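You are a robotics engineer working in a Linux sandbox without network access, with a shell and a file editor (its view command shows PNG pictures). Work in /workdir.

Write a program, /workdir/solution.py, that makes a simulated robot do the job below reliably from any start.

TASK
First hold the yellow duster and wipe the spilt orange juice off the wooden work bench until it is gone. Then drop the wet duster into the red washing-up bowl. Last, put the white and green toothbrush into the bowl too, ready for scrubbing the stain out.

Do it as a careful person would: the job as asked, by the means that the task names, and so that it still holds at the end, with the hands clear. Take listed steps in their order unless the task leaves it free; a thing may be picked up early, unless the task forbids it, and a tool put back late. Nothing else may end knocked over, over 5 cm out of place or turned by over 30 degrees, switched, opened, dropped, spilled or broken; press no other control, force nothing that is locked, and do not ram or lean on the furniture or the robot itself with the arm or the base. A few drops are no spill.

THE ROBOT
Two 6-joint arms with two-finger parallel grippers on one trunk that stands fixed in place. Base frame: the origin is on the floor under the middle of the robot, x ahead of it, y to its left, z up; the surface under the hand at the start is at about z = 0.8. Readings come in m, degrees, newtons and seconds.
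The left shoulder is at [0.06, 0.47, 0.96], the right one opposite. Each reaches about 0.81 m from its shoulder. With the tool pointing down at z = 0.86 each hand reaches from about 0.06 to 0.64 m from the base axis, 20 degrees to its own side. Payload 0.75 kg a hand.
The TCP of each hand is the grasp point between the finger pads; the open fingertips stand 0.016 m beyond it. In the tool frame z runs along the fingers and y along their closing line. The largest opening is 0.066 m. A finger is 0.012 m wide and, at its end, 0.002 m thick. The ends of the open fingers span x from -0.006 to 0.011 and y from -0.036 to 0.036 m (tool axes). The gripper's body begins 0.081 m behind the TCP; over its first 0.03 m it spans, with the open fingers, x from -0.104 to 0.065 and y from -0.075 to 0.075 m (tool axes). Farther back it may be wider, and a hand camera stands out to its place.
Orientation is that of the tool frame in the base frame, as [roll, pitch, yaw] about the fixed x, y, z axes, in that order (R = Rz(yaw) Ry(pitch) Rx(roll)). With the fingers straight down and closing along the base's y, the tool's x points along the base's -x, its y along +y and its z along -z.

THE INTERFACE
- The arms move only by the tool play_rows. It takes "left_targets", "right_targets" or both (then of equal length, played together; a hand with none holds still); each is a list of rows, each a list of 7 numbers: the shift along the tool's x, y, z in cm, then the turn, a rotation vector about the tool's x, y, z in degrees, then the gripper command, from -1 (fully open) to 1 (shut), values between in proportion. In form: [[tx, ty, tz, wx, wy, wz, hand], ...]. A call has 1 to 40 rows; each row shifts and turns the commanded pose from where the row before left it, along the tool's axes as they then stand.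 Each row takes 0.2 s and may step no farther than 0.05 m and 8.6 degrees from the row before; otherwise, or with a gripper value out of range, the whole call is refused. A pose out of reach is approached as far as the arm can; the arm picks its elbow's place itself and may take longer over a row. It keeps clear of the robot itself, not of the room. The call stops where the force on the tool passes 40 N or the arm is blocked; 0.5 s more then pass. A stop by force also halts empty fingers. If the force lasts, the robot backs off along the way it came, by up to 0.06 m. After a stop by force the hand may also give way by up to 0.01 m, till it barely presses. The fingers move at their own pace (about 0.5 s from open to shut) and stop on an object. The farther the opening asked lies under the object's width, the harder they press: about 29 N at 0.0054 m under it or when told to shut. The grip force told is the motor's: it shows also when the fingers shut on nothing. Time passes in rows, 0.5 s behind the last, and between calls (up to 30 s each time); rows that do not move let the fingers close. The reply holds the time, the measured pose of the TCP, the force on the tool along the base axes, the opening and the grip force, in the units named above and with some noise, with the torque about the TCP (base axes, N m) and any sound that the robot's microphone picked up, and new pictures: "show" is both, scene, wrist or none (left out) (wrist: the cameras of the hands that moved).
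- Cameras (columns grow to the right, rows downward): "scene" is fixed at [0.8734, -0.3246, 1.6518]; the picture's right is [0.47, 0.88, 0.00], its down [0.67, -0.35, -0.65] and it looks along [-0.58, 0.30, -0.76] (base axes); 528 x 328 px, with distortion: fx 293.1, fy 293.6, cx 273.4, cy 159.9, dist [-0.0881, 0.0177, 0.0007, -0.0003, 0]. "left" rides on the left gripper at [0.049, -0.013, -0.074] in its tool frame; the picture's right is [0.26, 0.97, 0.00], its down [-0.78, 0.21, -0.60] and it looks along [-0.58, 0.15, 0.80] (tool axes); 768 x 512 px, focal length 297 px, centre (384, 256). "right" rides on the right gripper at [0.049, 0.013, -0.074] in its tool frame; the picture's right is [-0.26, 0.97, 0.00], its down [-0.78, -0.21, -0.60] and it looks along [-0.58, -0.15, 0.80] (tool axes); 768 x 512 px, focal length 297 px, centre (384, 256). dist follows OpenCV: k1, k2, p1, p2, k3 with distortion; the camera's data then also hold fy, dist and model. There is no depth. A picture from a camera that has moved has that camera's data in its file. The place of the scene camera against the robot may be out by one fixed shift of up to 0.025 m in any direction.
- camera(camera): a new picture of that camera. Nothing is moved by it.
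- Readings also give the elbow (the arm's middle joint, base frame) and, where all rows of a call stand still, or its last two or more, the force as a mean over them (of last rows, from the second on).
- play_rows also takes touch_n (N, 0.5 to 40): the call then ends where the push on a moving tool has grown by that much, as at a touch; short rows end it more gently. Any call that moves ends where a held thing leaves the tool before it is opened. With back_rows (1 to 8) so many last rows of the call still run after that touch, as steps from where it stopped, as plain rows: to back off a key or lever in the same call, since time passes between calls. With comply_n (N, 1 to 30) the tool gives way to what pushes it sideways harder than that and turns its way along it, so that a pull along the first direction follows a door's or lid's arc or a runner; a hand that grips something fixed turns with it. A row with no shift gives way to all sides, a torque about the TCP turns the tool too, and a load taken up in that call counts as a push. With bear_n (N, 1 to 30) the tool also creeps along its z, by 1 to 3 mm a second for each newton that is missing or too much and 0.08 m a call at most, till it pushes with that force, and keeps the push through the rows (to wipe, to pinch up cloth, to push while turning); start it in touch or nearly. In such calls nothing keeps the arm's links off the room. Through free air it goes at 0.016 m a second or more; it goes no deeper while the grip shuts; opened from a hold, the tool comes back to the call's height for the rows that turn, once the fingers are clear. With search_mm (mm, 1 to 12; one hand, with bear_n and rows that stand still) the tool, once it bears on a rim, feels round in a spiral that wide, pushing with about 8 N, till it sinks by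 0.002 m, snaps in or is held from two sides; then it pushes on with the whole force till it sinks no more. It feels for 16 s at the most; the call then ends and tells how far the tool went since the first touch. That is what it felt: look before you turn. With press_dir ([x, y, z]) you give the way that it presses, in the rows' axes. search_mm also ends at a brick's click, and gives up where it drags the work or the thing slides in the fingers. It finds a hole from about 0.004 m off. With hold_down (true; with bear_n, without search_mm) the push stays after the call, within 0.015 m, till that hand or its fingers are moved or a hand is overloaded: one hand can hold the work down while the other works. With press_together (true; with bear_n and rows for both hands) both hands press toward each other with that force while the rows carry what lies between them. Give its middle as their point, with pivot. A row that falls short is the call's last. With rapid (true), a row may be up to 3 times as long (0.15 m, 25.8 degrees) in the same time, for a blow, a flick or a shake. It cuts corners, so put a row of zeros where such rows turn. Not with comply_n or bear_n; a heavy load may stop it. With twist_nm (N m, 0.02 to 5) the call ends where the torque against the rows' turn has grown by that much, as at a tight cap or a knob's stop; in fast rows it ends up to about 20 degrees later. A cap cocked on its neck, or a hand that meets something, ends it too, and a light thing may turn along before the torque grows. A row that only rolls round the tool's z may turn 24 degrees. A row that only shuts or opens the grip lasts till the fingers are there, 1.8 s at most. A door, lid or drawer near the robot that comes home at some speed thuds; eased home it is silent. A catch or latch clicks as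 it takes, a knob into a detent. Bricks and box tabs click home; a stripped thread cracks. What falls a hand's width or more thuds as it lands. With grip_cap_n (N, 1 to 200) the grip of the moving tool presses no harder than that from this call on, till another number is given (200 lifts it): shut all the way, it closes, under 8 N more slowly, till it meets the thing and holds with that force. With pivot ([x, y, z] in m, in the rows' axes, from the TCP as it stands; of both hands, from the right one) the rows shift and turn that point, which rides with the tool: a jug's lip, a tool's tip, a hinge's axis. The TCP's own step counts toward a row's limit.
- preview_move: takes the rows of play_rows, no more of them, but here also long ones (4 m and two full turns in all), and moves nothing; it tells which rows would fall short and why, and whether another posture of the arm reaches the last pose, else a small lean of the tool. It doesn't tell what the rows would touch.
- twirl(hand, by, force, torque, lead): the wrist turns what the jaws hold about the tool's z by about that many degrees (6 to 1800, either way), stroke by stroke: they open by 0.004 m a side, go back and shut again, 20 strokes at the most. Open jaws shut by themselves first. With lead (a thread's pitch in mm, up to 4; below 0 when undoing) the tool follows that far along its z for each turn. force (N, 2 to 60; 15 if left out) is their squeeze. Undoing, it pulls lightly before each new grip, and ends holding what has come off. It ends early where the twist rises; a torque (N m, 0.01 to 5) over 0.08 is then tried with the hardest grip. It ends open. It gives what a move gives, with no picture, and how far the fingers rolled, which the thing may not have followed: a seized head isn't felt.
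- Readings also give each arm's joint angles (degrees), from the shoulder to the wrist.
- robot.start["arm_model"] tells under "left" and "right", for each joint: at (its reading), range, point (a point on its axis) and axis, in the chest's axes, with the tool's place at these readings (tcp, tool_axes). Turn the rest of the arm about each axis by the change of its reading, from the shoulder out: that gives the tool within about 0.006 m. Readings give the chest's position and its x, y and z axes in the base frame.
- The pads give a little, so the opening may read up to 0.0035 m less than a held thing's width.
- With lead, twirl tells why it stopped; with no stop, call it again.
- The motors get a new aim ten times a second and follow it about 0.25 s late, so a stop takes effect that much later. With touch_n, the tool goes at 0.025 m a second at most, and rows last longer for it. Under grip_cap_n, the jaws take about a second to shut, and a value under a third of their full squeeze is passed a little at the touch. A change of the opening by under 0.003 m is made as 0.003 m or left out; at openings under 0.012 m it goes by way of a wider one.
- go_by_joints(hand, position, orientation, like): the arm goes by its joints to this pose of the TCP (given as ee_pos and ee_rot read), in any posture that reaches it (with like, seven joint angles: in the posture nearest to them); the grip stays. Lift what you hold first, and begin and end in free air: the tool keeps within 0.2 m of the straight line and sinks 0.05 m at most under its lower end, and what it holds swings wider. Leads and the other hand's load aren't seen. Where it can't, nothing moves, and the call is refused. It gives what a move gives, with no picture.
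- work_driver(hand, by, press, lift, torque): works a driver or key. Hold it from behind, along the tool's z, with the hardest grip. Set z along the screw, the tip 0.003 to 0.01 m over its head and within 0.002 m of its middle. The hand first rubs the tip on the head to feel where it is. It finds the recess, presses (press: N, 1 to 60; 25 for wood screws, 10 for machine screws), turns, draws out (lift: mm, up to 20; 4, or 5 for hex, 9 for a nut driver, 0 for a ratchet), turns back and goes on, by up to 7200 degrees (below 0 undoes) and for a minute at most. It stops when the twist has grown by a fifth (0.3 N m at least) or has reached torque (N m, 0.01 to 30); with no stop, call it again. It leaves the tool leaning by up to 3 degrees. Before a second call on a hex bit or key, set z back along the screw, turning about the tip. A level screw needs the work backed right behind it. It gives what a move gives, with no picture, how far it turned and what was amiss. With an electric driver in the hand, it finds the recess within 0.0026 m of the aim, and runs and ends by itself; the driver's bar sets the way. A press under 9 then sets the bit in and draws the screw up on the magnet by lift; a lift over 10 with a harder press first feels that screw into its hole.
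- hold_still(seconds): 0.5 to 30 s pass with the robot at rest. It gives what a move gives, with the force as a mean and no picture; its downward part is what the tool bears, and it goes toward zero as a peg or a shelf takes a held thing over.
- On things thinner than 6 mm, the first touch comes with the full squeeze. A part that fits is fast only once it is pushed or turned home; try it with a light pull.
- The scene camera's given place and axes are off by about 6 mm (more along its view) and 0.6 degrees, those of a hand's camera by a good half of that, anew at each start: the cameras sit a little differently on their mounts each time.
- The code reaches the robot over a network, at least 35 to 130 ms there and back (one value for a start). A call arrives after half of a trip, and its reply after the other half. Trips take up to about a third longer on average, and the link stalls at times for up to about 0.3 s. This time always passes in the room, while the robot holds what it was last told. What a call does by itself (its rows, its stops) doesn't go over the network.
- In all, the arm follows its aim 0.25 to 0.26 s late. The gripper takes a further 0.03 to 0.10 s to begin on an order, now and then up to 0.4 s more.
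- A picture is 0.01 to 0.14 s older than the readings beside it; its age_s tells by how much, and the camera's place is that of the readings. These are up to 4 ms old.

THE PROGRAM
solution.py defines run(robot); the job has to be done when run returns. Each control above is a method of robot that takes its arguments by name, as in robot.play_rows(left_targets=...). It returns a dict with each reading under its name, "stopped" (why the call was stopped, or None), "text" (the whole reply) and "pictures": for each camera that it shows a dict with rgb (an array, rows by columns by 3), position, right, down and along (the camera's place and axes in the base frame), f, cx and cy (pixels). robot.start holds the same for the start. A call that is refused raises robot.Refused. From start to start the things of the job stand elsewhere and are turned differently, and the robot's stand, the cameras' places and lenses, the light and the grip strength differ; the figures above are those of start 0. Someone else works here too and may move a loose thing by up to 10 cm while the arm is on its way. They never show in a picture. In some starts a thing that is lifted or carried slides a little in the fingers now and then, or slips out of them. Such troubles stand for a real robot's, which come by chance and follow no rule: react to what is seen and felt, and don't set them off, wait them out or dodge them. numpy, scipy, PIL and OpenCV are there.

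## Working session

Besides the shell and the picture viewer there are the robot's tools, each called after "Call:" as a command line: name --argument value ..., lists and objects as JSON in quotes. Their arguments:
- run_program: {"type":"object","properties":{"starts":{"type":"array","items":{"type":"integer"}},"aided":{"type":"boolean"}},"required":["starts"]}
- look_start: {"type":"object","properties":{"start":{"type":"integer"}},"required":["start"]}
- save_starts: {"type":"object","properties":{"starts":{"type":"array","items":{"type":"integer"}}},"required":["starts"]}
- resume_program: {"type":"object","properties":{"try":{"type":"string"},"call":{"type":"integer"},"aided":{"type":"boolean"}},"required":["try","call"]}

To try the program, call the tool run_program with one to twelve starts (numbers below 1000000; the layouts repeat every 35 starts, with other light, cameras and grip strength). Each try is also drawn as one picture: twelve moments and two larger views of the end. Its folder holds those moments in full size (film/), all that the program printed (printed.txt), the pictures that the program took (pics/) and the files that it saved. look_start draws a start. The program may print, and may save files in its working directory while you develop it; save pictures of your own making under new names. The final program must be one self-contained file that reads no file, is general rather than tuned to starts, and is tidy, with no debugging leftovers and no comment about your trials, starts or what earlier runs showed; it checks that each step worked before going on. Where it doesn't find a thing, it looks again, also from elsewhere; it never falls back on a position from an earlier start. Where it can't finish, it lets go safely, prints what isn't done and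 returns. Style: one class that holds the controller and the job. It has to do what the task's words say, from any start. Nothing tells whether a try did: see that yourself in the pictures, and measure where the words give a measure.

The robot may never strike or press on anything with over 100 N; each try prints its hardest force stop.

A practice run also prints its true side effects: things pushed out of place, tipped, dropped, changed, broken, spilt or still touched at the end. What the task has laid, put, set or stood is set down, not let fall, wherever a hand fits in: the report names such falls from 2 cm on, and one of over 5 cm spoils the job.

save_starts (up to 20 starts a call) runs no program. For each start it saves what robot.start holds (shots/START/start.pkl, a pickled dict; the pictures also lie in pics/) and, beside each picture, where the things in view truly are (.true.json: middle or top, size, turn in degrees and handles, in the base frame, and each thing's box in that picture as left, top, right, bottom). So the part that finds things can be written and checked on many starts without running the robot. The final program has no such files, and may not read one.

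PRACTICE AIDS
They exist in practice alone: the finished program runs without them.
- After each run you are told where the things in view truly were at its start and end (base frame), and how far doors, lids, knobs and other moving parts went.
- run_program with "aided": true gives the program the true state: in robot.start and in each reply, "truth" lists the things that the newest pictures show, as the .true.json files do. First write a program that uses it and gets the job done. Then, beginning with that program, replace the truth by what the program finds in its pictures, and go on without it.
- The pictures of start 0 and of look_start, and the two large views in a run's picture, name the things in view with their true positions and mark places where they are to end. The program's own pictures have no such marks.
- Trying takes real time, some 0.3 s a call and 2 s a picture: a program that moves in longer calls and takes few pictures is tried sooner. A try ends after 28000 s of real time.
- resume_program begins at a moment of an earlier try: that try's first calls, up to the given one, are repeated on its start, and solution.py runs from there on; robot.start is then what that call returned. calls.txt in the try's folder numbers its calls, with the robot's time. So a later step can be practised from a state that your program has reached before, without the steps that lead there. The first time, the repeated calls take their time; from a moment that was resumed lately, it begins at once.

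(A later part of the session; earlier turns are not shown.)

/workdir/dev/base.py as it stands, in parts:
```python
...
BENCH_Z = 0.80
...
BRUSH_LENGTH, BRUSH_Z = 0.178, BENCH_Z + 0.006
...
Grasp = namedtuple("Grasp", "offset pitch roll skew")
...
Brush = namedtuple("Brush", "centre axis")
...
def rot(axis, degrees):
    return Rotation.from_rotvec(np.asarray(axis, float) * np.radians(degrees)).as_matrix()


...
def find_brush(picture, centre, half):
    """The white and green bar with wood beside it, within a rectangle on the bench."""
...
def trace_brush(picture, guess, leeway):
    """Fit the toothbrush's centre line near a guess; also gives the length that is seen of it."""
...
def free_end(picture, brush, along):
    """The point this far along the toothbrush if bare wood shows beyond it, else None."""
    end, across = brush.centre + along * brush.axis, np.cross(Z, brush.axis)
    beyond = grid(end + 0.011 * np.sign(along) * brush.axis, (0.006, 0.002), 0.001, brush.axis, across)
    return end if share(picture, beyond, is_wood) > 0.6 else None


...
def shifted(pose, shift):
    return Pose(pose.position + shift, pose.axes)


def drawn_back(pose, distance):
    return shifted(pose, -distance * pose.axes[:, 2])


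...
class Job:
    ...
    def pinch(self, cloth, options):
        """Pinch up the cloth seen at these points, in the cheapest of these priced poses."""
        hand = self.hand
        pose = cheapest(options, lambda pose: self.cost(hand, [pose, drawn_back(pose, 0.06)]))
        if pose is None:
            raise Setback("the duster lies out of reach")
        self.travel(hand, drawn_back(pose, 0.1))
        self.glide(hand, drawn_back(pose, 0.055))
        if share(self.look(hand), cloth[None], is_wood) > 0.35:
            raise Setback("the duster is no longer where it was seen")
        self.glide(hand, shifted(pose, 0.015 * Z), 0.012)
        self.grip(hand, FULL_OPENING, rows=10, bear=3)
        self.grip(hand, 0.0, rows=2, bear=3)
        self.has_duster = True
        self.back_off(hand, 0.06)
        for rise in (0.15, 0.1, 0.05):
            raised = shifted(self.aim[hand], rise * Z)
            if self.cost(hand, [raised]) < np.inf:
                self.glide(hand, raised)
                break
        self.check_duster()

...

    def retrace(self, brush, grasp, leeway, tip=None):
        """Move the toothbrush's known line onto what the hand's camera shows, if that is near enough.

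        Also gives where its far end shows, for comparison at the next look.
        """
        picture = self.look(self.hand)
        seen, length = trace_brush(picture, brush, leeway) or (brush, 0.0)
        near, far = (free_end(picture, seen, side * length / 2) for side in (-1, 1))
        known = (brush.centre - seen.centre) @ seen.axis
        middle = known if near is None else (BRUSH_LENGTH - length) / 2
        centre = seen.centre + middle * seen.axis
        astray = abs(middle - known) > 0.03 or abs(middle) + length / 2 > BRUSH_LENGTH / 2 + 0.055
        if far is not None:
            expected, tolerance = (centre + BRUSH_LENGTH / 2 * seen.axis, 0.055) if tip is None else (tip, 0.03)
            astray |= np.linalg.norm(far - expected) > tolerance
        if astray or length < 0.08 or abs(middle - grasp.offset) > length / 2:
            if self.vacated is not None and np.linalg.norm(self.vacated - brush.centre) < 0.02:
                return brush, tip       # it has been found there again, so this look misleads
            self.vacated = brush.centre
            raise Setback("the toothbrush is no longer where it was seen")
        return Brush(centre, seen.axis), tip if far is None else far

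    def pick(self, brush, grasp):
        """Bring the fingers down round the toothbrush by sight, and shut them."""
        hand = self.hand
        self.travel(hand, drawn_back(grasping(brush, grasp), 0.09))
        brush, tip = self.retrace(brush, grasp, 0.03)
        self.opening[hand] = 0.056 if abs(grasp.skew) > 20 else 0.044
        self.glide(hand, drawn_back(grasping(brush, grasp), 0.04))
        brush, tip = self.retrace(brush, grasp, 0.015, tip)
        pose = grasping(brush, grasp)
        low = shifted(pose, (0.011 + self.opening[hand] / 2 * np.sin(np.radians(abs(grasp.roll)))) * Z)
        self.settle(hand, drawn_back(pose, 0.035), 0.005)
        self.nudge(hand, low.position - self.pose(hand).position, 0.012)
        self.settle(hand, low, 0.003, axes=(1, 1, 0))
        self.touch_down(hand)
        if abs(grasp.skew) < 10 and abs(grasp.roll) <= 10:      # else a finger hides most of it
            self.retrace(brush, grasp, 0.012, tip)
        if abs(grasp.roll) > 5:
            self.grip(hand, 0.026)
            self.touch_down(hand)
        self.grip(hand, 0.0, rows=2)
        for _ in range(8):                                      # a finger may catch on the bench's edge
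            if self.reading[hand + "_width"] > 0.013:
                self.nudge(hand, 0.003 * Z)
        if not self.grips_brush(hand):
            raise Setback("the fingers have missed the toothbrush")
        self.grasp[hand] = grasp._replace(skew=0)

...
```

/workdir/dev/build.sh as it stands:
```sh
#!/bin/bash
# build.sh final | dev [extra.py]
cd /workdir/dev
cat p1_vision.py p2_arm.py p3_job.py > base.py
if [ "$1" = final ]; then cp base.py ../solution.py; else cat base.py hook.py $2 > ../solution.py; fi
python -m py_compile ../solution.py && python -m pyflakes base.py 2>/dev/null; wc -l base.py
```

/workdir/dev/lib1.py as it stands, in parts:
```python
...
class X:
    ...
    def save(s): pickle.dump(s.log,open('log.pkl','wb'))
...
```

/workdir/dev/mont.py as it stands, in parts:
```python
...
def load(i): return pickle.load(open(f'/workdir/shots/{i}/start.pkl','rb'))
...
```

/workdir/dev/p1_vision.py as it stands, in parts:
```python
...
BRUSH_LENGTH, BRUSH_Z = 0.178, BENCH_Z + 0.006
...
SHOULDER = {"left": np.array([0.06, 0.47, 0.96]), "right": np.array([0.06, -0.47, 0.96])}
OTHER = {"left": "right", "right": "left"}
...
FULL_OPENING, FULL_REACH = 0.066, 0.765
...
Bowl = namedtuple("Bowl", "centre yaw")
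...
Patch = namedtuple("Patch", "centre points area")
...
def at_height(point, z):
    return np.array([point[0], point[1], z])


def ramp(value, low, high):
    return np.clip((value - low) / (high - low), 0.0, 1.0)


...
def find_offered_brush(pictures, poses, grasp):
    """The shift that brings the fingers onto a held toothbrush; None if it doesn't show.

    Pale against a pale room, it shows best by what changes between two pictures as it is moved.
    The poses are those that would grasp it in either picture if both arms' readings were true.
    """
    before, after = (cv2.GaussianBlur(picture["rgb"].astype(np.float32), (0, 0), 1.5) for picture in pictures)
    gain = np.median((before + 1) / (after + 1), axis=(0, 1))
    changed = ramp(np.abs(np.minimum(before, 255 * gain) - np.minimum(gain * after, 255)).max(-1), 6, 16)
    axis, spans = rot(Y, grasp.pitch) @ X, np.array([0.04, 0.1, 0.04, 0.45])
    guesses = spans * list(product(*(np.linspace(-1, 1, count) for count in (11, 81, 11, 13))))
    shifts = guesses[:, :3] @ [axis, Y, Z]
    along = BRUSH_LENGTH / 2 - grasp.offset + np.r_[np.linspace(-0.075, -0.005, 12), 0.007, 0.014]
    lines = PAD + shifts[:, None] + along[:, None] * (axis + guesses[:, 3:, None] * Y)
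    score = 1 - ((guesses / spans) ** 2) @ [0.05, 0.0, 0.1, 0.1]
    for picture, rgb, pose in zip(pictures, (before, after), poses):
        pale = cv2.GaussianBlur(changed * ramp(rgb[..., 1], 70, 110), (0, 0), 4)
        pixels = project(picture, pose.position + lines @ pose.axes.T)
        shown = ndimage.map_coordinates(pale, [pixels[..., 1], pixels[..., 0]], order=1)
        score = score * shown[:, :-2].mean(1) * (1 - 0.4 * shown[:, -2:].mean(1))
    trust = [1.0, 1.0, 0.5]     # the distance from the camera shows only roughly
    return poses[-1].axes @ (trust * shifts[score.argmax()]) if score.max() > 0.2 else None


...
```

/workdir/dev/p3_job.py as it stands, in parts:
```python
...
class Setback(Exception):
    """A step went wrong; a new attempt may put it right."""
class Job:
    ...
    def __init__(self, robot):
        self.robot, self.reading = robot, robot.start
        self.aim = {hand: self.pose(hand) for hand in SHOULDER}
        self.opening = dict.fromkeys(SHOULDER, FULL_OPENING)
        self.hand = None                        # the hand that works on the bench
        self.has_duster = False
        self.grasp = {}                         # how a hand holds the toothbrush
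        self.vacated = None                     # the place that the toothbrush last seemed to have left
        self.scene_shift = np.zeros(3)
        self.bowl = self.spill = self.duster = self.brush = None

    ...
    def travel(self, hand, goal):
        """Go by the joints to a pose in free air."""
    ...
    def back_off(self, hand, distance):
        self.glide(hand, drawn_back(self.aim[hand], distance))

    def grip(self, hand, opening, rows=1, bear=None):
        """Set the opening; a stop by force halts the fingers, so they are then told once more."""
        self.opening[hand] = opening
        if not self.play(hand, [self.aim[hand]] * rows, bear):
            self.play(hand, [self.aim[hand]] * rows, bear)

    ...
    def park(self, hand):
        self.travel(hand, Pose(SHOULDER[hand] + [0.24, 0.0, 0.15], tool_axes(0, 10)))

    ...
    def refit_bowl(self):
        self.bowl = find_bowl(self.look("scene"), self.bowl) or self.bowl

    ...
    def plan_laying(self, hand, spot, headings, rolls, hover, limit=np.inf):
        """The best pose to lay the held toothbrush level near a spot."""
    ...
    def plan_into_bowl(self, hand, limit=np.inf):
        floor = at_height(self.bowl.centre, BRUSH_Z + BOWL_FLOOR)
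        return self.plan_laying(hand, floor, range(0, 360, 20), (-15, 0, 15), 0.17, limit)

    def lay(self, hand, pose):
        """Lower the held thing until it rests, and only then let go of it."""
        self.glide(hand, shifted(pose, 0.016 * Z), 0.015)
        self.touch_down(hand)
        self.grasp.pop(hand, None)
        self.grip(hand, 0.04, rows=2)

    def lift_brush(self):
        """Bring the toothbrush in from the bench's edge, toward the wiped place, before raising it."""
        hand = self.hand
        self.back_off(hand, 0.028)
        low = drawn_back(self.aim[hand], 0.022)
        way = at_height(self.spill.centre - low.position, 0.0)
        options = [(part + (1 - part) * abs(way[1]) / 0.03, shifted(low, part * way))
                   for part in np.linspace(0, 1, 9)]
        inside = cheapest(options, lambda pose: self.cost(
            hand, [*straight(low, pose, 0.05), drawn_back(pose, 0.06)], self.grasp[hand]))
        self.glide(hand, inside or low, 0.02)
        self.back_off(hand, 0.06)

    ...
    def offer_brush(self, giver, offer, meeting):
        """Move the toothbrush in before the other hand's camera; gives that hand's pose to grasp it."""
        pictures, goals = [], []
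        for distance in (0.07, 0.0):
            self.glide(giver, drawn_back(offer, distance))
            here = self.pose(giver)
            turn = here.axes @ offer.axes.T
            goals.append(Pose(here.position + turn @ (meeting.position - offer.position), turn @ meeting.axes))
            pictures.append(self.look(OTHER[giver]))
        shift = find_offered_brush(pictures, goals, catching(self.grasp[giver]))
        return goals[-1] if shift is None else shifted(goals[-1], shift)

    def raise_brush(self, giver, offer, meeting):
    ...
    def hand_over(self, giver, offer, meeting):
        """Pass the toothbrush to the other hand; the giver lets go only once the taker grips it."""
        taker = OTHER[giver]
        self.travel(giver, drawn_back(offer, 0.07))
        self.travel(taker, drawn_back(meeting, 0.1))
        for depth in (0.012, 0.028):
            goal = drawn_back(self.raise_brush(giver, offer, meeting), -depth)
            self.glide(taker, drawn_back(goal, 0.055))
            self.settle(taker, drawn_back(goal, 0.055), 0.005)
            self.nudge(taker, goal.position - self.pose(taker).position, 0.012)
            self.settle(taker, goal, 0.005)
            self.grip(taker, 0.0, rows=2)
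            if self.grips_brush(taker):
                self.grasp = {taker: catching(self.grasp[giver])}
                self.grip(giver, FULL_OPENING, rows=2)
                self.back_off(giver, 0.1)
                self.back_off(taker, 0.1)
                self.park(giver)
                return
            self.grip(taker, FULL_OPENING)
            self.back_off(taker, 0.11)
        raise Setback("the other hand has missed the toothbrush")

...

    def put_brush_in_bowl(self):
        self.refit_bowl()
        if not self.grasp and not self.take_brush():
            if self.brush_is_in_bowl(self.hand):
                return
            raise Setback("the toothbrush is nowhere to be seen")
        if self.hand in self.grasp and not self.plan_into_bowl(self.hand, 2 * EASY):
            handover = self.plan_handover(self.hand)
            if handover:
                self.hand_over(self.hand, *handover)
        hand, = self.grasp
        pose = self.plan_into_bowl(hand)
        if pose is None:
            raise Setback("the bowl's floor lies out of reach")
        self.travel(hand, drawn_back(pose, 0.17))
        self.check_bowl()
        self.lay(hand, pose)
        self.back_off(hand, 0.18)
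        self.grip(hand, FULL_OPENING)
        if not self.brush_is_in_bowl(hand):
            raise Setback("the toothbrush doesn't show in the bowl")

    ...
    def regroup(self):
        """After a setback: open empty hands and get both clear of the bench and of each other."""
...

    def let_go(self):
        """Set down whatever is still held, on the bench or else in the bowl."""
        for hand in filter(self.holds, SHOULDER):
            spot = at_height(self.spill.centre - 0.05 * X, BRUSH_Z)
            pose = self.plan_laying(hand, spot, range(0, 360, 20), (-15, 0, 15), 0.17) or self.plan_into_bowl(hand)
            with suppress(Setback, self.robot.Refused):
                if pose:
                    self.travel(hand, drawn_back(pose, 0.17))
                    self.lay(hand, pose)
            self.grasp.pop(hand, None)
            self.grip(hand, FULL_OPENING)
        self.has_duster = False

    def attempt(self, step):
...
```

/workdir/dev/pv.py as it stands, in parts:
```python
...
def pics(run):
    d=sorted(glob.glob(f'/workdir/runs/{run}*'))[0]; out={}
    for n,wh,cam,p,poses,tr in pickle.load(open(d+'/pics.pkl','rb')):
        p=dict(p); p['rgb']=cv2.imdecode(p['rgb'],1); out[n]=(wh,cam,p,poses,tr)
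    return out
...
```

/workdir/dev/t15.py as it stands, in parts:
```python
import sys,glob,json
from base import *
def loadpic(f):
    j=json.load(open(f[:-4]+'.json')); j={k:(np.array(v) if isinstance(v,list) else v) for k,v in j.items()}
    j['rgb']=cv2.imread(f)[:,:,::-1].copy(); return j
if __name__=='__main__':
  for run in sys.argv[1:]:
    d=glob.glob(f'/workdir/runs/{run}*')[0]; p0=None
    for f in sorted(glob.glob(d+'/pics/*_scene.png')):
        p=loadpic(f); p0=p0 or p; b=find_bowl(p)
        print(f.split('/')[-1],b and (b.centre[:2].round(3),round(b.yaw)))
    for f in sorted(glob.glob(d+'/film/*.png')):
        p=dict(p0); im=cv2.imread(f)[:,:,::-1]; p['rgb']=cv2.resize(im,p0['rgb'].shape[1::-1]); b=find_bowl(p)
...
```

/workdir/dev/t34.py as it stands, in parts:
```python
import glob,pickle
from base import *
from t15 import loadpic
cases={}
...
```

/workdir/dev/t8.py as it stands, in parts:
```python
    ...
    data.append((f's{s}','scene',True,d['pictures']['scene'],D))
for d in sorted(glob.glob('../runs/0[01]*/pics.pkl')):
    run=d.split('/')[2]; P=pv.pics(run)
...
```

View /workdir/dev/s.png

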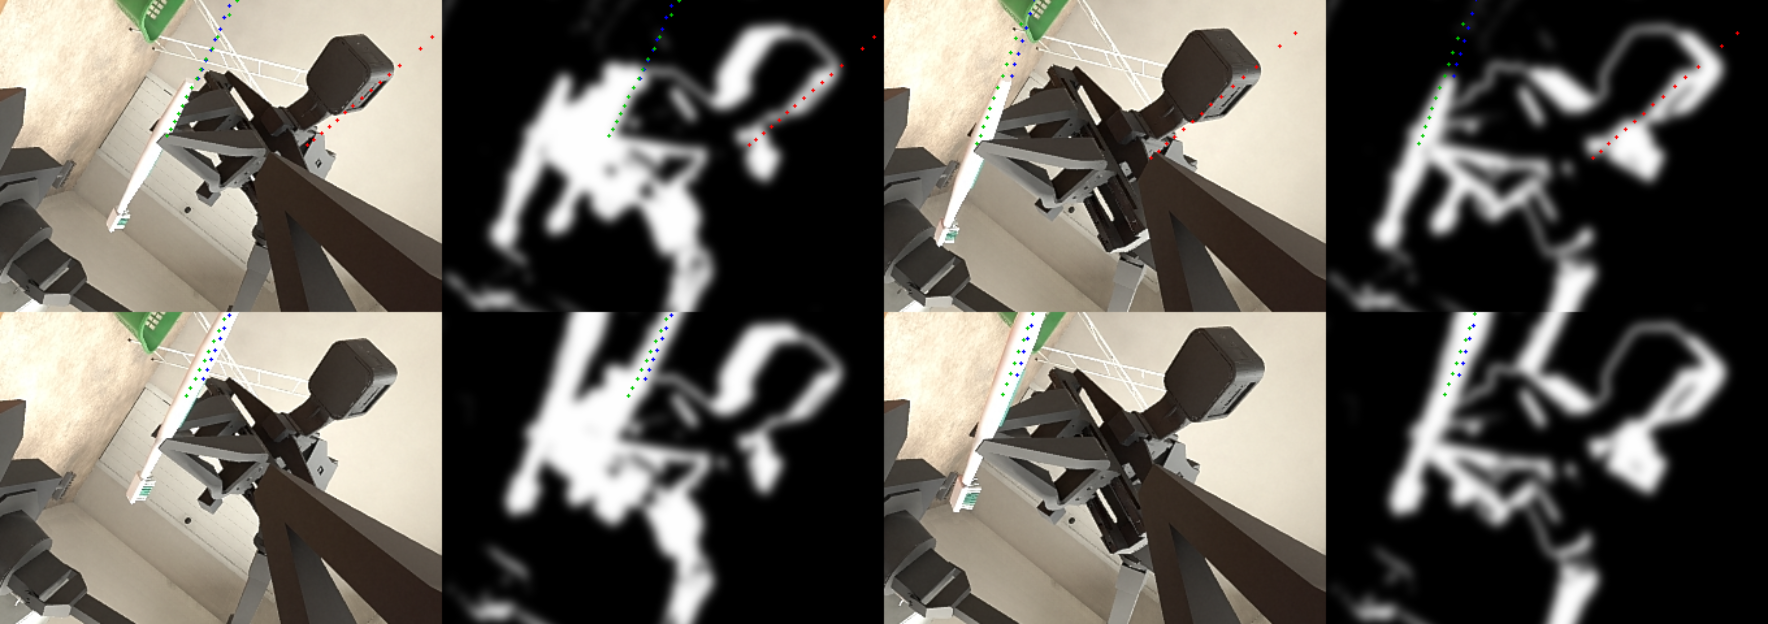

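```bash
cd /workdir; python - <<'EOF'
from PIL import Image
d='/workdir/runs/036_start1449/pics/'
ims=[Image.open(d+f'{n}_right.png').convert('RGB') for n in ('081','084','086','093')]
m=Image.new('RGB',(1536,1024))
for i,im in enumerate(ims): m.paste(im,(768*(i%2),512*(i//2)))
m.save('/workdir/dev/s.png')
EOF
sed -n 108,143p runs/037_start1449/log.txt | cut -c1-200
```

```text
      cheapest -> Pose([ 0.527 -0.282  0.956],z[ 0.  0. -1.],h22)
66 travel<view<sightings R14 t103.7 [524,-278,953] F[-21,-8,-6] w65.8 q[22,31,66,1,83,0]
67 view<sightings<confirm right
      find_brush -> Brush([ 0.577 -0.266  0.806],8)
      cheapest -> (Brush([ 0.577 -0.266  0.806],8),(0.03, 15, 0, 0))
68 travel<pick<take_brush R6 t105.8 [523,-269,886] F[19,8,-3] w65.8 q[25,26,87,-5,54,19]
69 retrace<pick<take_brush right
      trace_brush -> (Brush([ 0.578 -0.269  0.806],7),0.175)
      share -> 0.738
      share -> 1
70 glide<pick<take_brush R2 t107.0 [538,-267,853] F[-8,-3,3] w43.7 q[24,31,87,-5,48,20]
71 retrace<pick<take_brush right
      trace_brush -> (Brush([ 0.579 -0.269  0.806],7),0.174)
      share -> 0.0154
      share -> 1
72 glide<settle<pick R1 t108.0 [542,-273,852] F[0,1,5] w43.7 q[24,31,87,-5,47,20]
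73 glide<nudge<pick R3 t109.2 [547,-275,826] F[-15,-6,3] w43.7 q[23,34,86,-6,45,20]
74 glide<settle<pick R1 t110.0 [553,-274,826] F[-17,-7,2] w43.7 q[23,35,85,-6,45,20]
75 glide<settle<pick R1 t110.8 [553,-273,826] F[0,0,2] w43.7 q[23,35,85,-6,45,20]
76 touch_down<pick<take_brush R5b t112.4 [554,-272,819] F[4,1,5] w43.7 q[23,36,85,-6,44,20]
77 touch_down<pick<take_brush R5b t114.0 [555,-272,817] F[3,1,11] w43.4 q[23,36,85,-6,43,20]
78 glide<nudge<touch_down R1 t114.8 [555,-272,817] F[3,2,17] w43.2 q[23,36,86,-6,43,20]
79 retrace<pick<take_brush right
      trace_brush -> (Brush([ 0.583 -0.269  0.806],7),0.169)
      share -> 0
      share -> 1
80 grip<pick<take_brush R2 t116.3 [553,-263,817] F[-8,1,10] w11.0 q[24,36,86,-6,42,20]
      cheapest -> None
      cheapest -> (Pose([ 0.391 -0.144  1.026],z[-0.19  0.85 -0.48],h30),Pose([ 0.433 -0.096  1.026],z[ 0.19 -0.85 -0.48],h-150))
81 glide<back_off<lift_brush R1 t117.6 [544,-272,819] F[17,9,-6] w10.8 q[24,35,87,-6,45,20]
      cheapest -> Pose([ 0.527 -0.145  0.855],z[ 0.26  0.03 -0.96],h7)
82 glide<lift_brush<take_brush R7 t119.6 [527,-143,855] F[-17,-15,-1] w10.8 q[38,41,68,-9,58,34]
83 glide<back_off<lift_brush R3 t121.1 [512,-148,892] F[0,-1,-7] w10.8 q[38,37,68,-9,65,34]
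      cheapest -> None
      cheapest -> (Pose([ 0.391 -0.144  1.026],z[-0.19  0.85 -0.48],h30),Pose([ 0.433 -0.096  1.026],z[ 0.19 -0.85 -0.48],h-150))
84 travel<hand_over<put_brush_in_bowl R12 t124.5 [412,-199,1049] F[16,5,0] w10.8 q[14,12,96,62,80,-23]
```

View /workdir/dev/s.png

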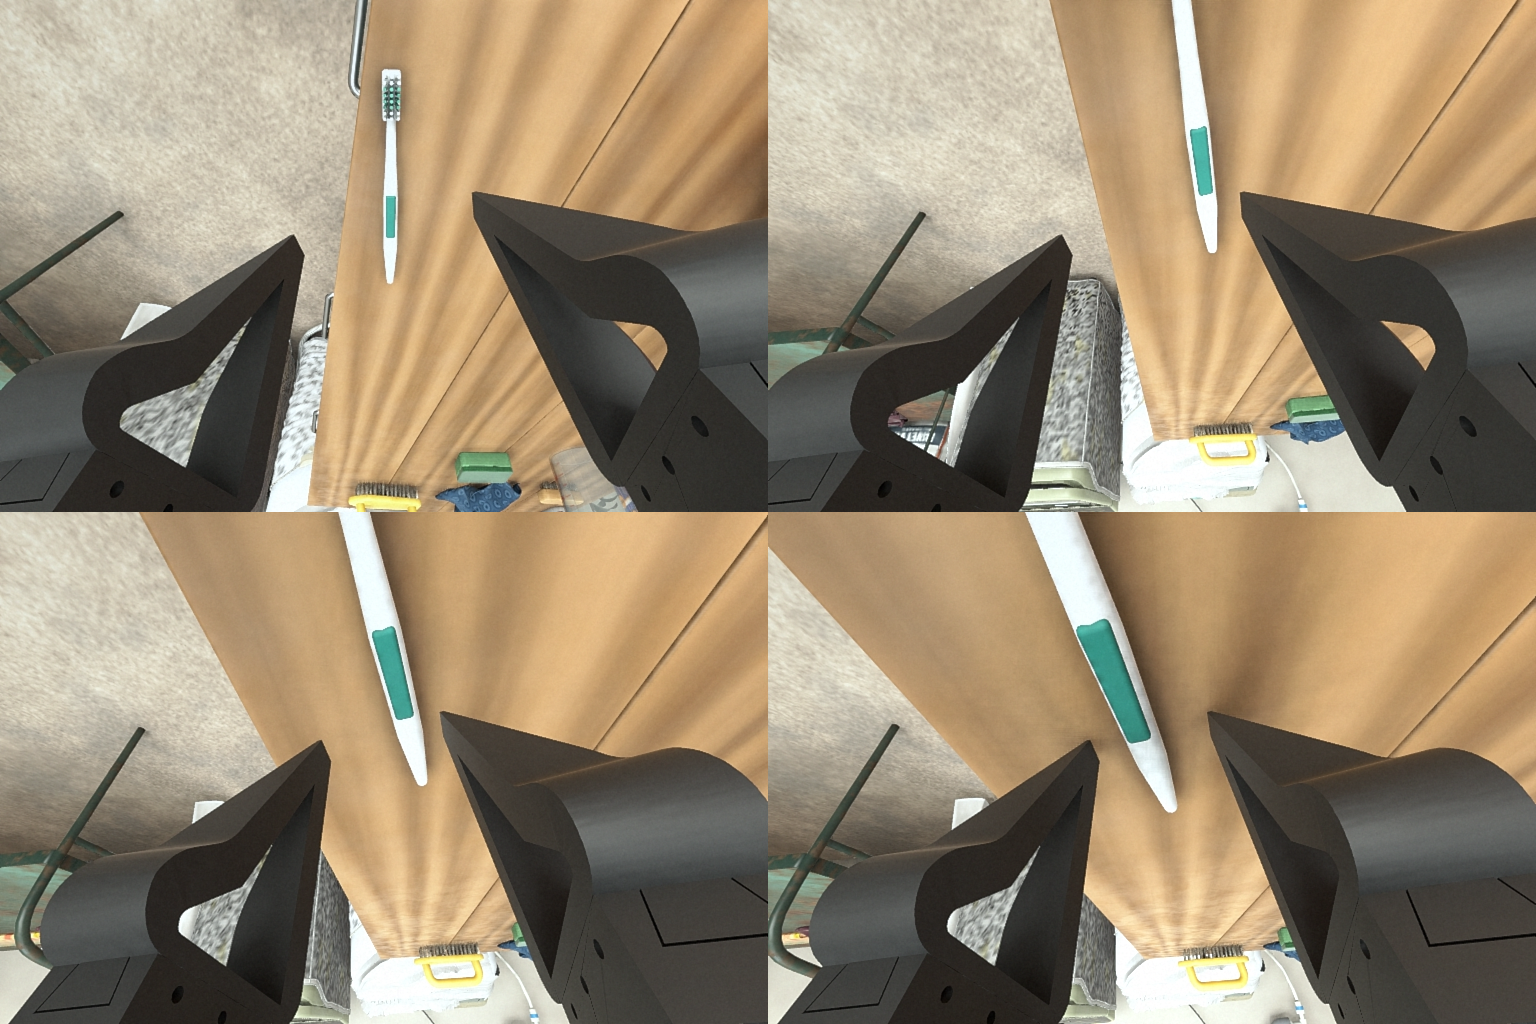

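```bash
cd /workdir/dev; sed -n 225,310p p1_vision.py; cat > t37.py <<'EOF'
from base import *
from t15 import loadpic
d='/workdir/runs/036_start1449/pics/'
P={n:loadpic(d+f'{n}_right.png') for n in ('081','084','086','093')}
sc=loadpic(d+'079_scene.png'); print(find_brush(sc,np.array([0.52,0.12,BENCH_Z]),(0.38,0.56)))
b=find_brush(P['081'],np.array([0.572,-0.264,BENCH_Z]),(0.19,0.17)); print(b)
if b.axis[0]<0: b=Brush(b.centre,-b.axis)
for n,lee in (('081',0.03),('084',0.03),('086',0.015),('093',0.012)):
    s,l=trace_brush(P[n],b,lee); print(n,s,l,[free_end(P[n],s,side*l/2) for side in (-1,1)],P[n]['position'])
    print('   find',find_brush(P[n],b.centre,(0.19,0.17)))
EOF
python t37.py
```

```text
def find_duster(picture, centre, half, z=DUSTER_Z):
    """The largest yellow patch within a rectangle on a level plane."""
    step = 0.003
    points = grid(at_height(centre, z), half, step)
    parts = blobs(despeckle(is_yellow(sample(picture, points)), 1), gap=3)
    if not parts or parts[0].sum() * step ** 2 < 0.0012:
        return None
    return as_patch(points, ndimage.binary_fill_holes(parts[0]), step)


def bare_wood(rgb):
    """The wood that lies clear of everything on it, on a grid of 2 mm."""
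    wood = ~despeckle(~is_wood(rgb), 1)
    return wood & ~grow(~wood, 4) & ~grow(despeckle(is_yellow(rgb) | is_red(rgb), 2), 10)


def find_spill(picture, centre, half, least_area=0.0008):
    """The patch that is more orange than the wood is before and behind it along the grain."""
    step = 0.002
    points = grid(at_height(centre, BENCH_Z), half, step)
    rgb = sample(picture, points)
    bare = bare_wood(rgb)
    orange = cv2.GaussianBlur(np.log(rgb + 8) @ [0.3, 0.85, -1.15], (0, 0), 1.5)
    excess = np.zeros_like(orange)
    for column in np.flatnonzero(bare.sum(0) > 45):
        rows = bare[:, column]
        line = orange[rows, column]
        excess[rows, column] = line - ndimage.median_filter(line, min(111, len(line) | 1), mode="reflect")
    best, best_weight = None, 0.0
    for part in blobs(despeckle(excess > 0.06, 2), gap=2):
        rim = grow(part, 9) & ~grow(part, 4)
        strength = np.percentile(excess[part], 75) - max(0.0, np.median(excess[rim]))
        weight = excess[part].sum() * bare[rim].mean() ** 2
        if (part.sum() * step ** 2 > least_area and strength > 0.09 and bare[rim].mean() > 0.55
                and weight > best_weight):
            best, best_weight = part, weight
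    return None if best is None else as_patch(points, best, step)


def find_brush(picture, centre, half):
    """The white and green bar with wood beside it, within a rectangle on the bench."""
    step = 0.003
    points = grid(at_height(centre, BRUSH_Z), half, step)
    rgb = sample(picture, points)
    wood, wood_colour = wood_of(rgb)
    bench = hull(despeckle(wood, 3))
    body, green = brush_colours(rgb, wood_colour)
    bowl = blobs(despeckle(is_red(rgb), 2), gap=3)
    body = body * grow(bench, 1) * (~hull(bowl[0]) if bowl else 1)
    layers = [layer.astype(np.float32) for layer in (body, wood, green * body)]
    offsets = grid(np.zeros(3), (0.105, 0.105), step)
    best = (0.0, None, None)
    for yaw in range(0, 180, 3):
        along, across = (np.abs(offsets @ axis) for axis in rot(Z, yaw).T[:2])
        core = ramp(across, 0.005, 0.002) * (along < 0.085)
        flanks = ramp(np.abs(across - 0.016), 0.004, 0.002) * (along < 0.085)
        inside, beside, inlay = (
            cv2.filter2D(layer, -1, (kernel / kernel.sum()).astype(np.float32), borderType=cv2.BORDER_CONSTANT)
            for layer, kernel in zip(layers, (core, flanks, core * (along < 0.04))))
        score = inside * (beside + np.minimum(1.5 * inlay, 0.5))
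        place = np.unravel_index(score.argmax(), score.shape)
        if score[place] > best[0]:
            best = (score[place], points[place], rot(Z, yaw) @ X)
    if best[0] < 0.45:
        return None
    traced = trace_brush(picture, Brush(*best[1:]), 0.01)
    return traced and traced[0]


def trace_brush(picture, guess, leeway):
    """Fit the toothbrush's centre line near a guess; also gives the length that is seen of it."""
    step, across = 0.001, np.cross(Z, guess.axis)
    points = grid(guess.centre, (0.13, leeway + 0.03), step, guess.axis, across)
    rgb = sample(picture, points)
    wood, wood_colour = wood_of(rgb)
    bench = hull(despeckle(wood, 1))        # the floor beyond its edge may be as pale as the handle
    body = brush_colours(rgb, wood_colour)[0] * bench
    blue = np.log(np.where(bench, rgb[..., 2], wood_colour[2])) + 0.7 * body
    blue = cv2.blur(blue.astype(np.float32), (3, 5))
    sides = [np.roll(blue, shift, axis=1) for shift in (-12, 12)]
    ridge = body * ramp(blue - np.maximum(*sides), 0.0, 0.5)
    ridge[:, :12] = ridge[:, -12:] = 0
    rows = np.arange(len(ridge)) - len(ridge) // 2
    columns = np.arange(ridge.shape[1]) - ridge.shape[1] // 2
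Brush(centre=array([ 0.57859505, -0.27628953,  0.806     ]), axis=array([0.97852095, 0.20614741, 0.        ]))
Brush(centre=array([ 0.57837903, -0.26596075,  0.806     ]), axis=array([0.99073108, 0.13583786, 0.        ]))
081 Brush(centre=array([ 0.57838067, -0.26597276,  0.806     ]), axis=array([0.99070708, 0.1360128 , 0.        ])) 0.176 [array([ 0.49119845, -0.27794189,  0.806     ]), array([ 0.6655629 , -0.25400363,  0.806     ])] [ 0.4753 -0.2865  1.0202]
   find Brush(centre=array([ 0.57838079, -0.26597187,  0.806     ]), axis=array([0.9906357 , 0.13653173, 0.        ]))
084 Brush(centre=array([ 0.55134954, -0.24182204,  0.806     ]), axis=array([0.99269901, 0.12061788, 0.        ])) 0.139 [None, array([ 0.62034212, -0.23343909,  0.806     ])] [ 0.4594 -0.2654  0.9401]
   find Brush(centre=array([ 0.55081566, -0.24185575,  0.806     ]), axis=array([0.99275098, 0.12018943, 0.        ]))Traceback (most recent call last):
  File "/workdir/dev/t37.py", line 9, in <module>
    s,l=trace_brush(P[n],b,lee); print(n,s,l,[free_end(P[n],s,side*l/2) for side in (-1,1)],P[n]['position'])
    ^^^
TypeError: cannot unpack non-iterable NoneType object
```

```bash
cd /workdir/dev; cat > t38.py <<'EOF'
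import glob,re,pickle,sys
from base import *
out=[]
for f in sorted(glob.glob('/workdir/runs/0*/log.txt')):
    d=f[:-8]; name=d.split('/')[-1]
    if int(name[:3])<18: continue
    try: pics={p[0]:p for p in pickle.load(open(d+'/pics.pkl','rb'))}
    except Exception: continue
    brush=None; k=0
    for line in open(f):
        m=re.match(r'\s+cheapest -> \(Brush\(\[(.*?)\],(-?\d+)\),\((.*?)\)\)',line)
        if m:
            brush=Brush(np.array(m[1].split(),float),rot(Z,float(m[2]))@X); g=Grasp(*map(float,m[3].replace('np.float64(','').replace(')','').split(','))); k=0; continue
        m=re.match(r'(\d+) retrace<pick',line)
        if m and brush is not None:
            p=dict(pics[int(m[1])][3]); p['rgb']=cv2.imdecode(p['rgb'],1)
            t=trace_brush(p,brush,(0.03,0.015,0.012)[min(k,2)])
            if t:
                seen,length=t; near,far=(free_end(p,seen,s*length/2) for s in (-1,1))
                known=(brush.centre-seen.centre)@seen.axis
                dn=None if near is None else (near-brush.centre)@seen.axis+BRUSH_LENGTH/2
                df=None if far is None else (far-brush.centre)@seen.axis-BRUSH_LENGTH/2
                lat=(seen.centre-brush.centre)@np.cross(Z,brush.axis)
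                out.append((name,k,dn,df,lat,length,tuple(g)))
                brush=Brush(seen.centre+(known if near is None else (BRUSH_LENGTH-length)/2)*seen.axis,seen.axis)
            k+=1
pickle.dump(out,open('retr.pkl','wb'))
for k in range(3):
    r=[o for o in out if o[1]==k]
    dn=np.array([o[2] for o in r if o[2] is not None]); df=np.array([o[3] for o in r if o[3] is not None]); lat=np.array([o[4] for o in r])
    print(k,len(r),'near',len(dn),len(dn) and np.percentile(dn,[0,5,50,95,100]).round(3),'far',len(df),np.percentile(df,[0,5,50,95,100]).round(3),'lat',np.percentile(lat,[0,5,50,95,100]).round(3))
for o in out:
    if o[3] is not None and (o[3]<-0.014 or o[3]>0.028): print(o[0],o[1],None if o[2] is None else round(o[2],3),round(o[3],3),round(o[4],3),round(o[5],3),o[6])
EOF
python t38.py
```

```text
0 49 near 15 [-0.02  -0.017  0.001  0.007  0.008] far 44 [-0.023 -0.015  0.002  0.027  0.029] lat [-0.014 -0.008 -0.002  0.01   0.011]
1 49 near 12 [-0.003 -0.002  0.001  0.042  0.046] far 36 [-0.037 -0.022  0.004  0.028  0.029] lat [-0.014 -0.003 -0.001  0.004  0.013]
2 42 near 1 [0.001 0.001 0.001 0.001 0.001] far 31 [-0.027 -0.017  0.01   0.029  0.029] lat [-0.004 -0.003 -0.001  0.003  0.004]
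021_start1049 1 0.0 0.028 0.002 0.206 (0.03, 30.0, 5.0, 0.0)
021_start1049 2 None 0.029 0.0 0.205 (0.03, 30.0, 5.0, 0.0)
021_start1055 1 None 0.029 0.001 0.208 (0.03, 25.0, 0.0, 0.0)
021_start1056 0 0.008 -0.016 0.008 0.154 (0.04, 35.0, -10.0, -20.0)
021_start1056 1 0.004 -0.027 -0.001 0.147 (0.04, 35.0, -10.0, -20.0)
021_start1065 0 0.003 0.029 -0.014 0.204 (0.04, 40.0, -10.0, -20.0)
022_start1089 2 None 0.029 0.0 0.205 (0.03, 30.0, 0.0, 0.0)
022_start1091 0 0.006 -0.023 0.008 0.149 (0.04, 35.0, -10.0, -20.0)
022_start1091 1 0.002 -0.037 0.002 0.139 (0.04, 35.0, -10.0, -20.0)
022_start1094 1 None 0.029 0.003 0.217 (0.03, 25.0, 0.0, 0.0)
022_start1094 2 None 0.029 0.001 0.204 (0.03, 25.0, 0.0, 0.0)
022_start1095 0 None -0.017 0.002 0.164 (0.03, 30.0, 0.0, 0.0)
022_start1095 1 None -0.02 -0.001 0.159 (0.03, 30.0, 0.0, 0.0)
022_start1095 2 None -0.027 -0.001 0.149 (0.03, 30.0, 0.0, 0.0)
022_start1104 0 -0.02 0.029 -0.002 0.227 (0.04, 40.0, -5.0, -8.0)
022_start1110 2 None 0.028 0.002 0.171 (0.0, 5.0, 10.0, 0.0)
027_start1169 2 None -0.016 -0.0 0.156 (0.03, 15.0, 0.0, 0.0)
027_start1171 2 None 0.029 -0.003 0.202 (0.03, 30.0, 5.0, 8.0)
027_start1186 2 None -0.017 -0.001 0.136 (0.0, 30.0, -5.0, -8.0)
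034_start1403 0 None 0.028 0.008 0.219 (0.03, 35.0, 0.0, 0.0)
```

```bash
cd /workdir/dev; cp p1_vision.py p1_v6.txt; cp p3_job.py p3_v6.txt; python - <<'EOF'
import re
s=open('p3_job.py').read()
old=s[s.index('    def retrace('):s.index('        if astray or length < 0.08')]
new='''    def retrace(self, brush, tip, grasp, leeway):
        """Move the toothbrush's known line and far tip onto what the hand's camera shows, if that is near."""
        picture = self.look(self.hand)
        seen, length = trace_brush(picture, brush, leeway) or (brush, 0.0)
        near, far = (free_end(picture, seen, side * length / 2) for side in (-1, 1))
        known = (brush.centre - seen.centre) @ seen.axis
        middle = known if near is None else (BRUSH_LENGTH - length) / 2
        far = tip if far is None else far
        astray = (abs(middle - known) > 0.03 or np.linalg.norm(far - tip) > 0.035
                  or abs(middle) + length / 2 > BRUSH_LENGTH / 2 + 0.055)
'''
s=s.replace(old,new)
s=s.replace("        return Brush(centre, seen.axis), tip if far is None else far\n","        return Brush(seen.centre + middle * seen.axis, seen.axis), far\n")
s=s.replace("brush, tip = self.retrace(brush, grasp, 0.03)","brush, tip = self.retrace(brush, brush.centre + BRUSH_LENGTH / 2 * brush.axis, grasp, 0.03)")
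s=s.replace("self.retrace(brush, grasp, 0.015, tip)","self.retrace(brush, tip, grasp, 0.015)")
s=s.replace("self.retrace(brush, grasp, 0.012, tip)","self.retrace(brush, tip, grasp, 0.012)")
open('p3_job.py','w').write(s)
EOF
./build.sh final; cat > t39.py <<'EOF'
import glob,re,pickle,sys
from base import *
from t15 import loadpic
class J(Job):
    def __init__(s): s.hand='right'; s.vacated=None
    def look(s,c): return s.p
n=0; ds=[]
for f in sorted(glob.glob('/workdir/runs/0*/log.txt')):
    d=f[:-8]; name=d.split('/')[-1]
    if int(name[:3])<18: continue
    try: pics={p[0]:p for p in pickle.load(open(d+'/pics.pkl','rb'))}
    except Exception: continue
    brush=None; k=0
    for line in open(f):
        m=re.match(r'\s+cheapest -> \(Brush\(\[(.*?)\],(-?\d+)\),\((.*?)\)\)',line)
        if m:
            brush=Brush(np.array(m[1].split(),float),rot(Z,float(m[2]))@X); g=Grasp(*map(float,m[3].replace('np.float64(','').replace(')','').split(','))); k=0; tip=brush.centre+BRUSH_LENGTH/2*brush.axis; continue
        if line.startswith('####') and 'no longer' in line: print('   logged:',name,line.strip())
        m=re.match(r'(\d+) retrace<pick',line)
        if m and brush is not None:
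            j=J(); j.p=dict(pics[int(m[1])][3]); j.p['rgb']=cv2.imdecode(j.p['rgb'],1); n+=1
            try:
                t0=tip; brush,tip=j.retrace(brush,tip,g,(0.03,0.015,0.012)[min(k,2)]); ds.append(np.linalg.norm(tip-t0))
            except Setback: print('alarm',name,k,g); brush=None
            k+=1
print(n,np.sort(ds)[-12:].round(3))
j=J(); j.p=loadpic('/workdir/runs/036_start1449/pics/084_right.png'); b=Brush(np.array([0.5784,-0.266,0.806]),np.array([0.9907,0.1358,0]))
try: print(j.retrace(b,b.centre+0.089*b.axis,Grasp(0.03,15,0,0),0.03))
except Setback as e: print('1449:',e)
EOF
python t39.py
```

```text
1262 base.py
alarm 021_start1065 0 Grasp(offset=0.03, pitch=35.0, roll=-5.0, skew=-8.0)
   logged: 021_start1065 #### Setback: the toothbrush is no longer where it was seen
alarm 027_start1171 0 Grasp(offset=0.03, pitch=30.0, roll=0.0, skew=0.0)
   logged: 027_start1171 #### Setback: the toothbrush is no longer where it was seen
alarm 027_start1173 1 Grasp(offset=0.03, pitch=25.0, roll=0.0, skew=0.0)
   logged: 027_start1173 #### Setback: the toothbrush is no longer where it was seen
alarm 027_start1176 1 Grasp(offset=0.03, pitch=15.0, roll=0.0, skew=0.0)
   logged: 027_start1176 #### Setback: the toothbrush is no longer where it was seen
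alarm 034_start1426 2 Grasp(offset=0.03, pitch=20.0, roll=0.0, skew=0.0)
   logged: 034_start1426 #### Setback: the toothbrush is no longer where it was seen
143 [0.018 0.018 0.018 0.018 0.02  0.02  0.024 0.024 0.025 0.029 0.029 0.033]
1449: the toothbrush is no longer where it was seen
```

```bash
cd /workdir/dev; python - <<'EOF'
s=open('p1_vision.py').read()
old="    axis, spans = rot(Y, grasp.pitch) @ X, np.array([0.04, 0.1, 0.04, 0.45])\n"
new="    changed *= 0.6 + 0.4 * ramp(np.minimum(before, after)[..., 1], 70, 110)     # the dark hand moves as well\n"+old
assert old in s; s=s.replace(old,new)
assert "score.max() > 0.2 else" in s; s=s.replace("score.max() > 0.2 else","score.max() > 0.4 else")
open('p1_vision.py','w').write(s)

s=open('p3_job.py').read()
def rep(a,b):
    global s
    assert s.count(a)==1,a
    s=s.replace(a,b)
rep("        self.scene_shift = np.zeros(3)\n","        self.handovers = 0                      # how many have been begun\n        self.scene_shift = np.zeros(3)\n")
rep("""        return goals[-1] if shift is None else shifted(goals[-1], shift)
""","""        if shift is None and self.handovers == 1:       # once it has been taken afresh, the readings will do
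            raise Setback("the toothbrush doesn't stick out where it should")
        return goals[-1] if shift is None else shifted(goals[-1], shift)
""")
rep("""        taker = OTHER[giver]
        self.travel(giver, drawn_back(offer, 0.07))
""","""        taker = OTHER[giver]
        self.handovers += 1
        self.travel(giver, drawn_back(offer, 0.07))
""")
rep("""    def put_brush_in_bowl(self):
        self.refit_bowl()
""","""    def put_brush_in_bowl(self):
        self.refit_bowl()
        if self.handovers and self.hand in self.grasp:  # it wasn't taken over, so the hold is in doubt
            self.set_down(self.hand)
""")
rep("""    def lift_brush(self):
""",'''    def set_down(self, hand):
        """Lay what a hand holds on the bench by the spill's place, or else in the bowl."""
        spot = at_height(self.spill.centre - 0.05 * X, BRUSH_Z)
        pose = self.plan_laying(hand, spot, range(0, 360, 20), (-15, 0, 15), 0.17) or self.plan_into_bowl(hand)
        if pose is None:
            raise Setback("there is no place to set it down")
        self.travel(hand, drawn_back(pose, 0.17))
        self.lay(hand, pose)
        self.back_off(hand, 0.17)
        self.grip(hand, FULL_OPENING)

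    def lift_brush(self):
''')
a=s.index('    def let_go(self):'); b=s.index("            self.grasp.pop(hand, None)\n            self.grip(hand, FULL_OPENING)\n        self.has_duster = False")
s=s[:a]+'''    def let_go(self):
        for hand in filter(self.holds, SHOULDER):
            with suppress(Setback, self.robot.Refused):
                self.set_down(hand)
'''+s[b:]
open('p3_job.py','w').write(s)
EOF
cat > dev9.py <<'EOF'

def _dev(job,spy):
    job.hand='right'; job.opening['right']=0.0
    job.bowl=Bowl(np.array([0.374,0.12,0.8]),3.0); job.spill=Patch(np.array([0.527,-0.145,0.8]),np.zeros((1,3)),0.003)
    job.duster=Patch(np.array([0.291,-0.143,0.82]),np.zeros((1,3)),0.02)
    job.grasp['right']=Grasp(0.03,15,0,0)
    print(job.attempt(job.put_brush_in_bowl)); job.let_go(); job.regroup()
    for h in SHOULDER: job.park(h)
EOF
./build.sh dev dev9.py; grep -n "Bowl(" p1_vision.py; python t34.py
```

```text
1275 base.py
220:    return Bowl(at_height(pose, BENCH_Z), 100 * pose[3])
/workdir/runs/020_start1042/offer.pkl base.Grasp() argument after * must be an iterable, not int
021-1048.0 [ 0.008 -0.005  0.007] | 021-1049.0 [0.    0.007 0.   ] | 021-1050.0 [-0.008  0.012 -0.003] | 021-1053.0 [-0.015  0.     0.01 ] | 021-1055.0 [-0.015 -0.     0.006] | 021-1056.0 [ 0.    -0.     0.008] | 021-1057.0 [-0.008 -0.012  0.001] | 021-1059.0 [-0.023 -0.005  0.011] | 021-1061.0 [-0.008 -0.005  0.001] | 021-1063.0 [-0.008 -0.012 -0.007] | 021-1065.0 [ 0.008 -0.007 -0.001] | 021-1069.0 [-0.015  0.003 -0.01 ] | 022-1088.0 [-0.023  0.005  0.015] | 022-1089.0 [-0.008 -0.    -0.007] | 022-1091.0 [-0.008  0.005  0.013] | 022-1094.0 [-0.015  0.003  0.006] | 022-1095.0 [-0.015 -0.012  0.01 ] | 022-1098.0 [-0.015 -0.018 -0.01 ] | 022-1104.0 [-0.008 -0.007 -0.007] | 024-1147.0 [-0.031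 -0.073  0.012] | 025-1147.0 [-0.015 -0.053  0.022] | 025-1147.1 [-0.031  0.007  0.016] | 026-1147.0 [-0.015 -0.045  0.018] | 026-1147.1 [-0.023 -0.007  0.011] | 027-1155.0 [-0.008  0.018  0.001] | 027-1162.0 [-0.008 -0.013  0.001] | 027-1167.0 [-0.031 -0.03   0.008] | 027-1167.1 [-0.039 -0.013  0.013] | 027-1169.0 [-0.008 -0.002  0.005] | 027-1171.0 [-0.008 -0.005  0.001] | 027-1172.0 [-0.008 -0.    -0.003] | 027-1173.0 [-0.    -0.013  0.004] | 027-1176.0 [-0.015 -0.015  0.014] | 027-1178.0 [ 0.008  0.023 -0.013] | 027-1179.0 [-0.    -0.002 -0.008] | 027-1183.0 [ 0.008 -0.005  0.007] | 034-1403.0 [-0.015  0.     0.014] | 034-1426.0 [-0.008 -0.02   0.009] | 034-1426.1 [-0.008 -0.005  0.001] | 037-1449.0 [-0.015 -0.002  0.006] | 036-1449.0 None | 036-1449.1 None | 036-1449.2 None | 036-1449.3 None | 
```

Call:
resume_program --try "036_start1449" --call 82

```text
start 1449: the program ran to its end; ended at 232 s after 69 calls; force stops 0; side effects: none; picture: runs/039_start1449/film.png
truly, at the start (base frame, m): yellow duster middle [0.291, -0.143, 0.814], its own corners [[0.394, -0.111, 0.802], [0.368, -0.18, 0.81], [0.176, -0.209, 0.788], [0.276, -0.047, 0.801]], 32% lying open; washing up bowl middle [0.374, 0.12, 0.875], turned 3.0 degrees; old toothbrush middle [0.572, -0.264, 0.808], turned -169.0 degrees; clothes peg middle [0.27, 0.36, 0.805], turned -111.0 degrees
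truly, at the end (base frame, m): washing up bowl middle [0.374, 0.12, 0.875], turned 3.0 degrees; old toothbrush middle [0.366, 0.112, 0.851], turned 41.0 degrees; clothes peg middle [0.27, 0.36, 0.805], turned -111.0 degrees
truly, parts that move: left bench drawer slides from 0 (shut) to 320 (open) mm: 0 at the start, 0 to 0 on the way, 0 at the end
[7 t132.4] Setback: the toothbrush doesn't stick out where it should
[64 t224.3] True
```

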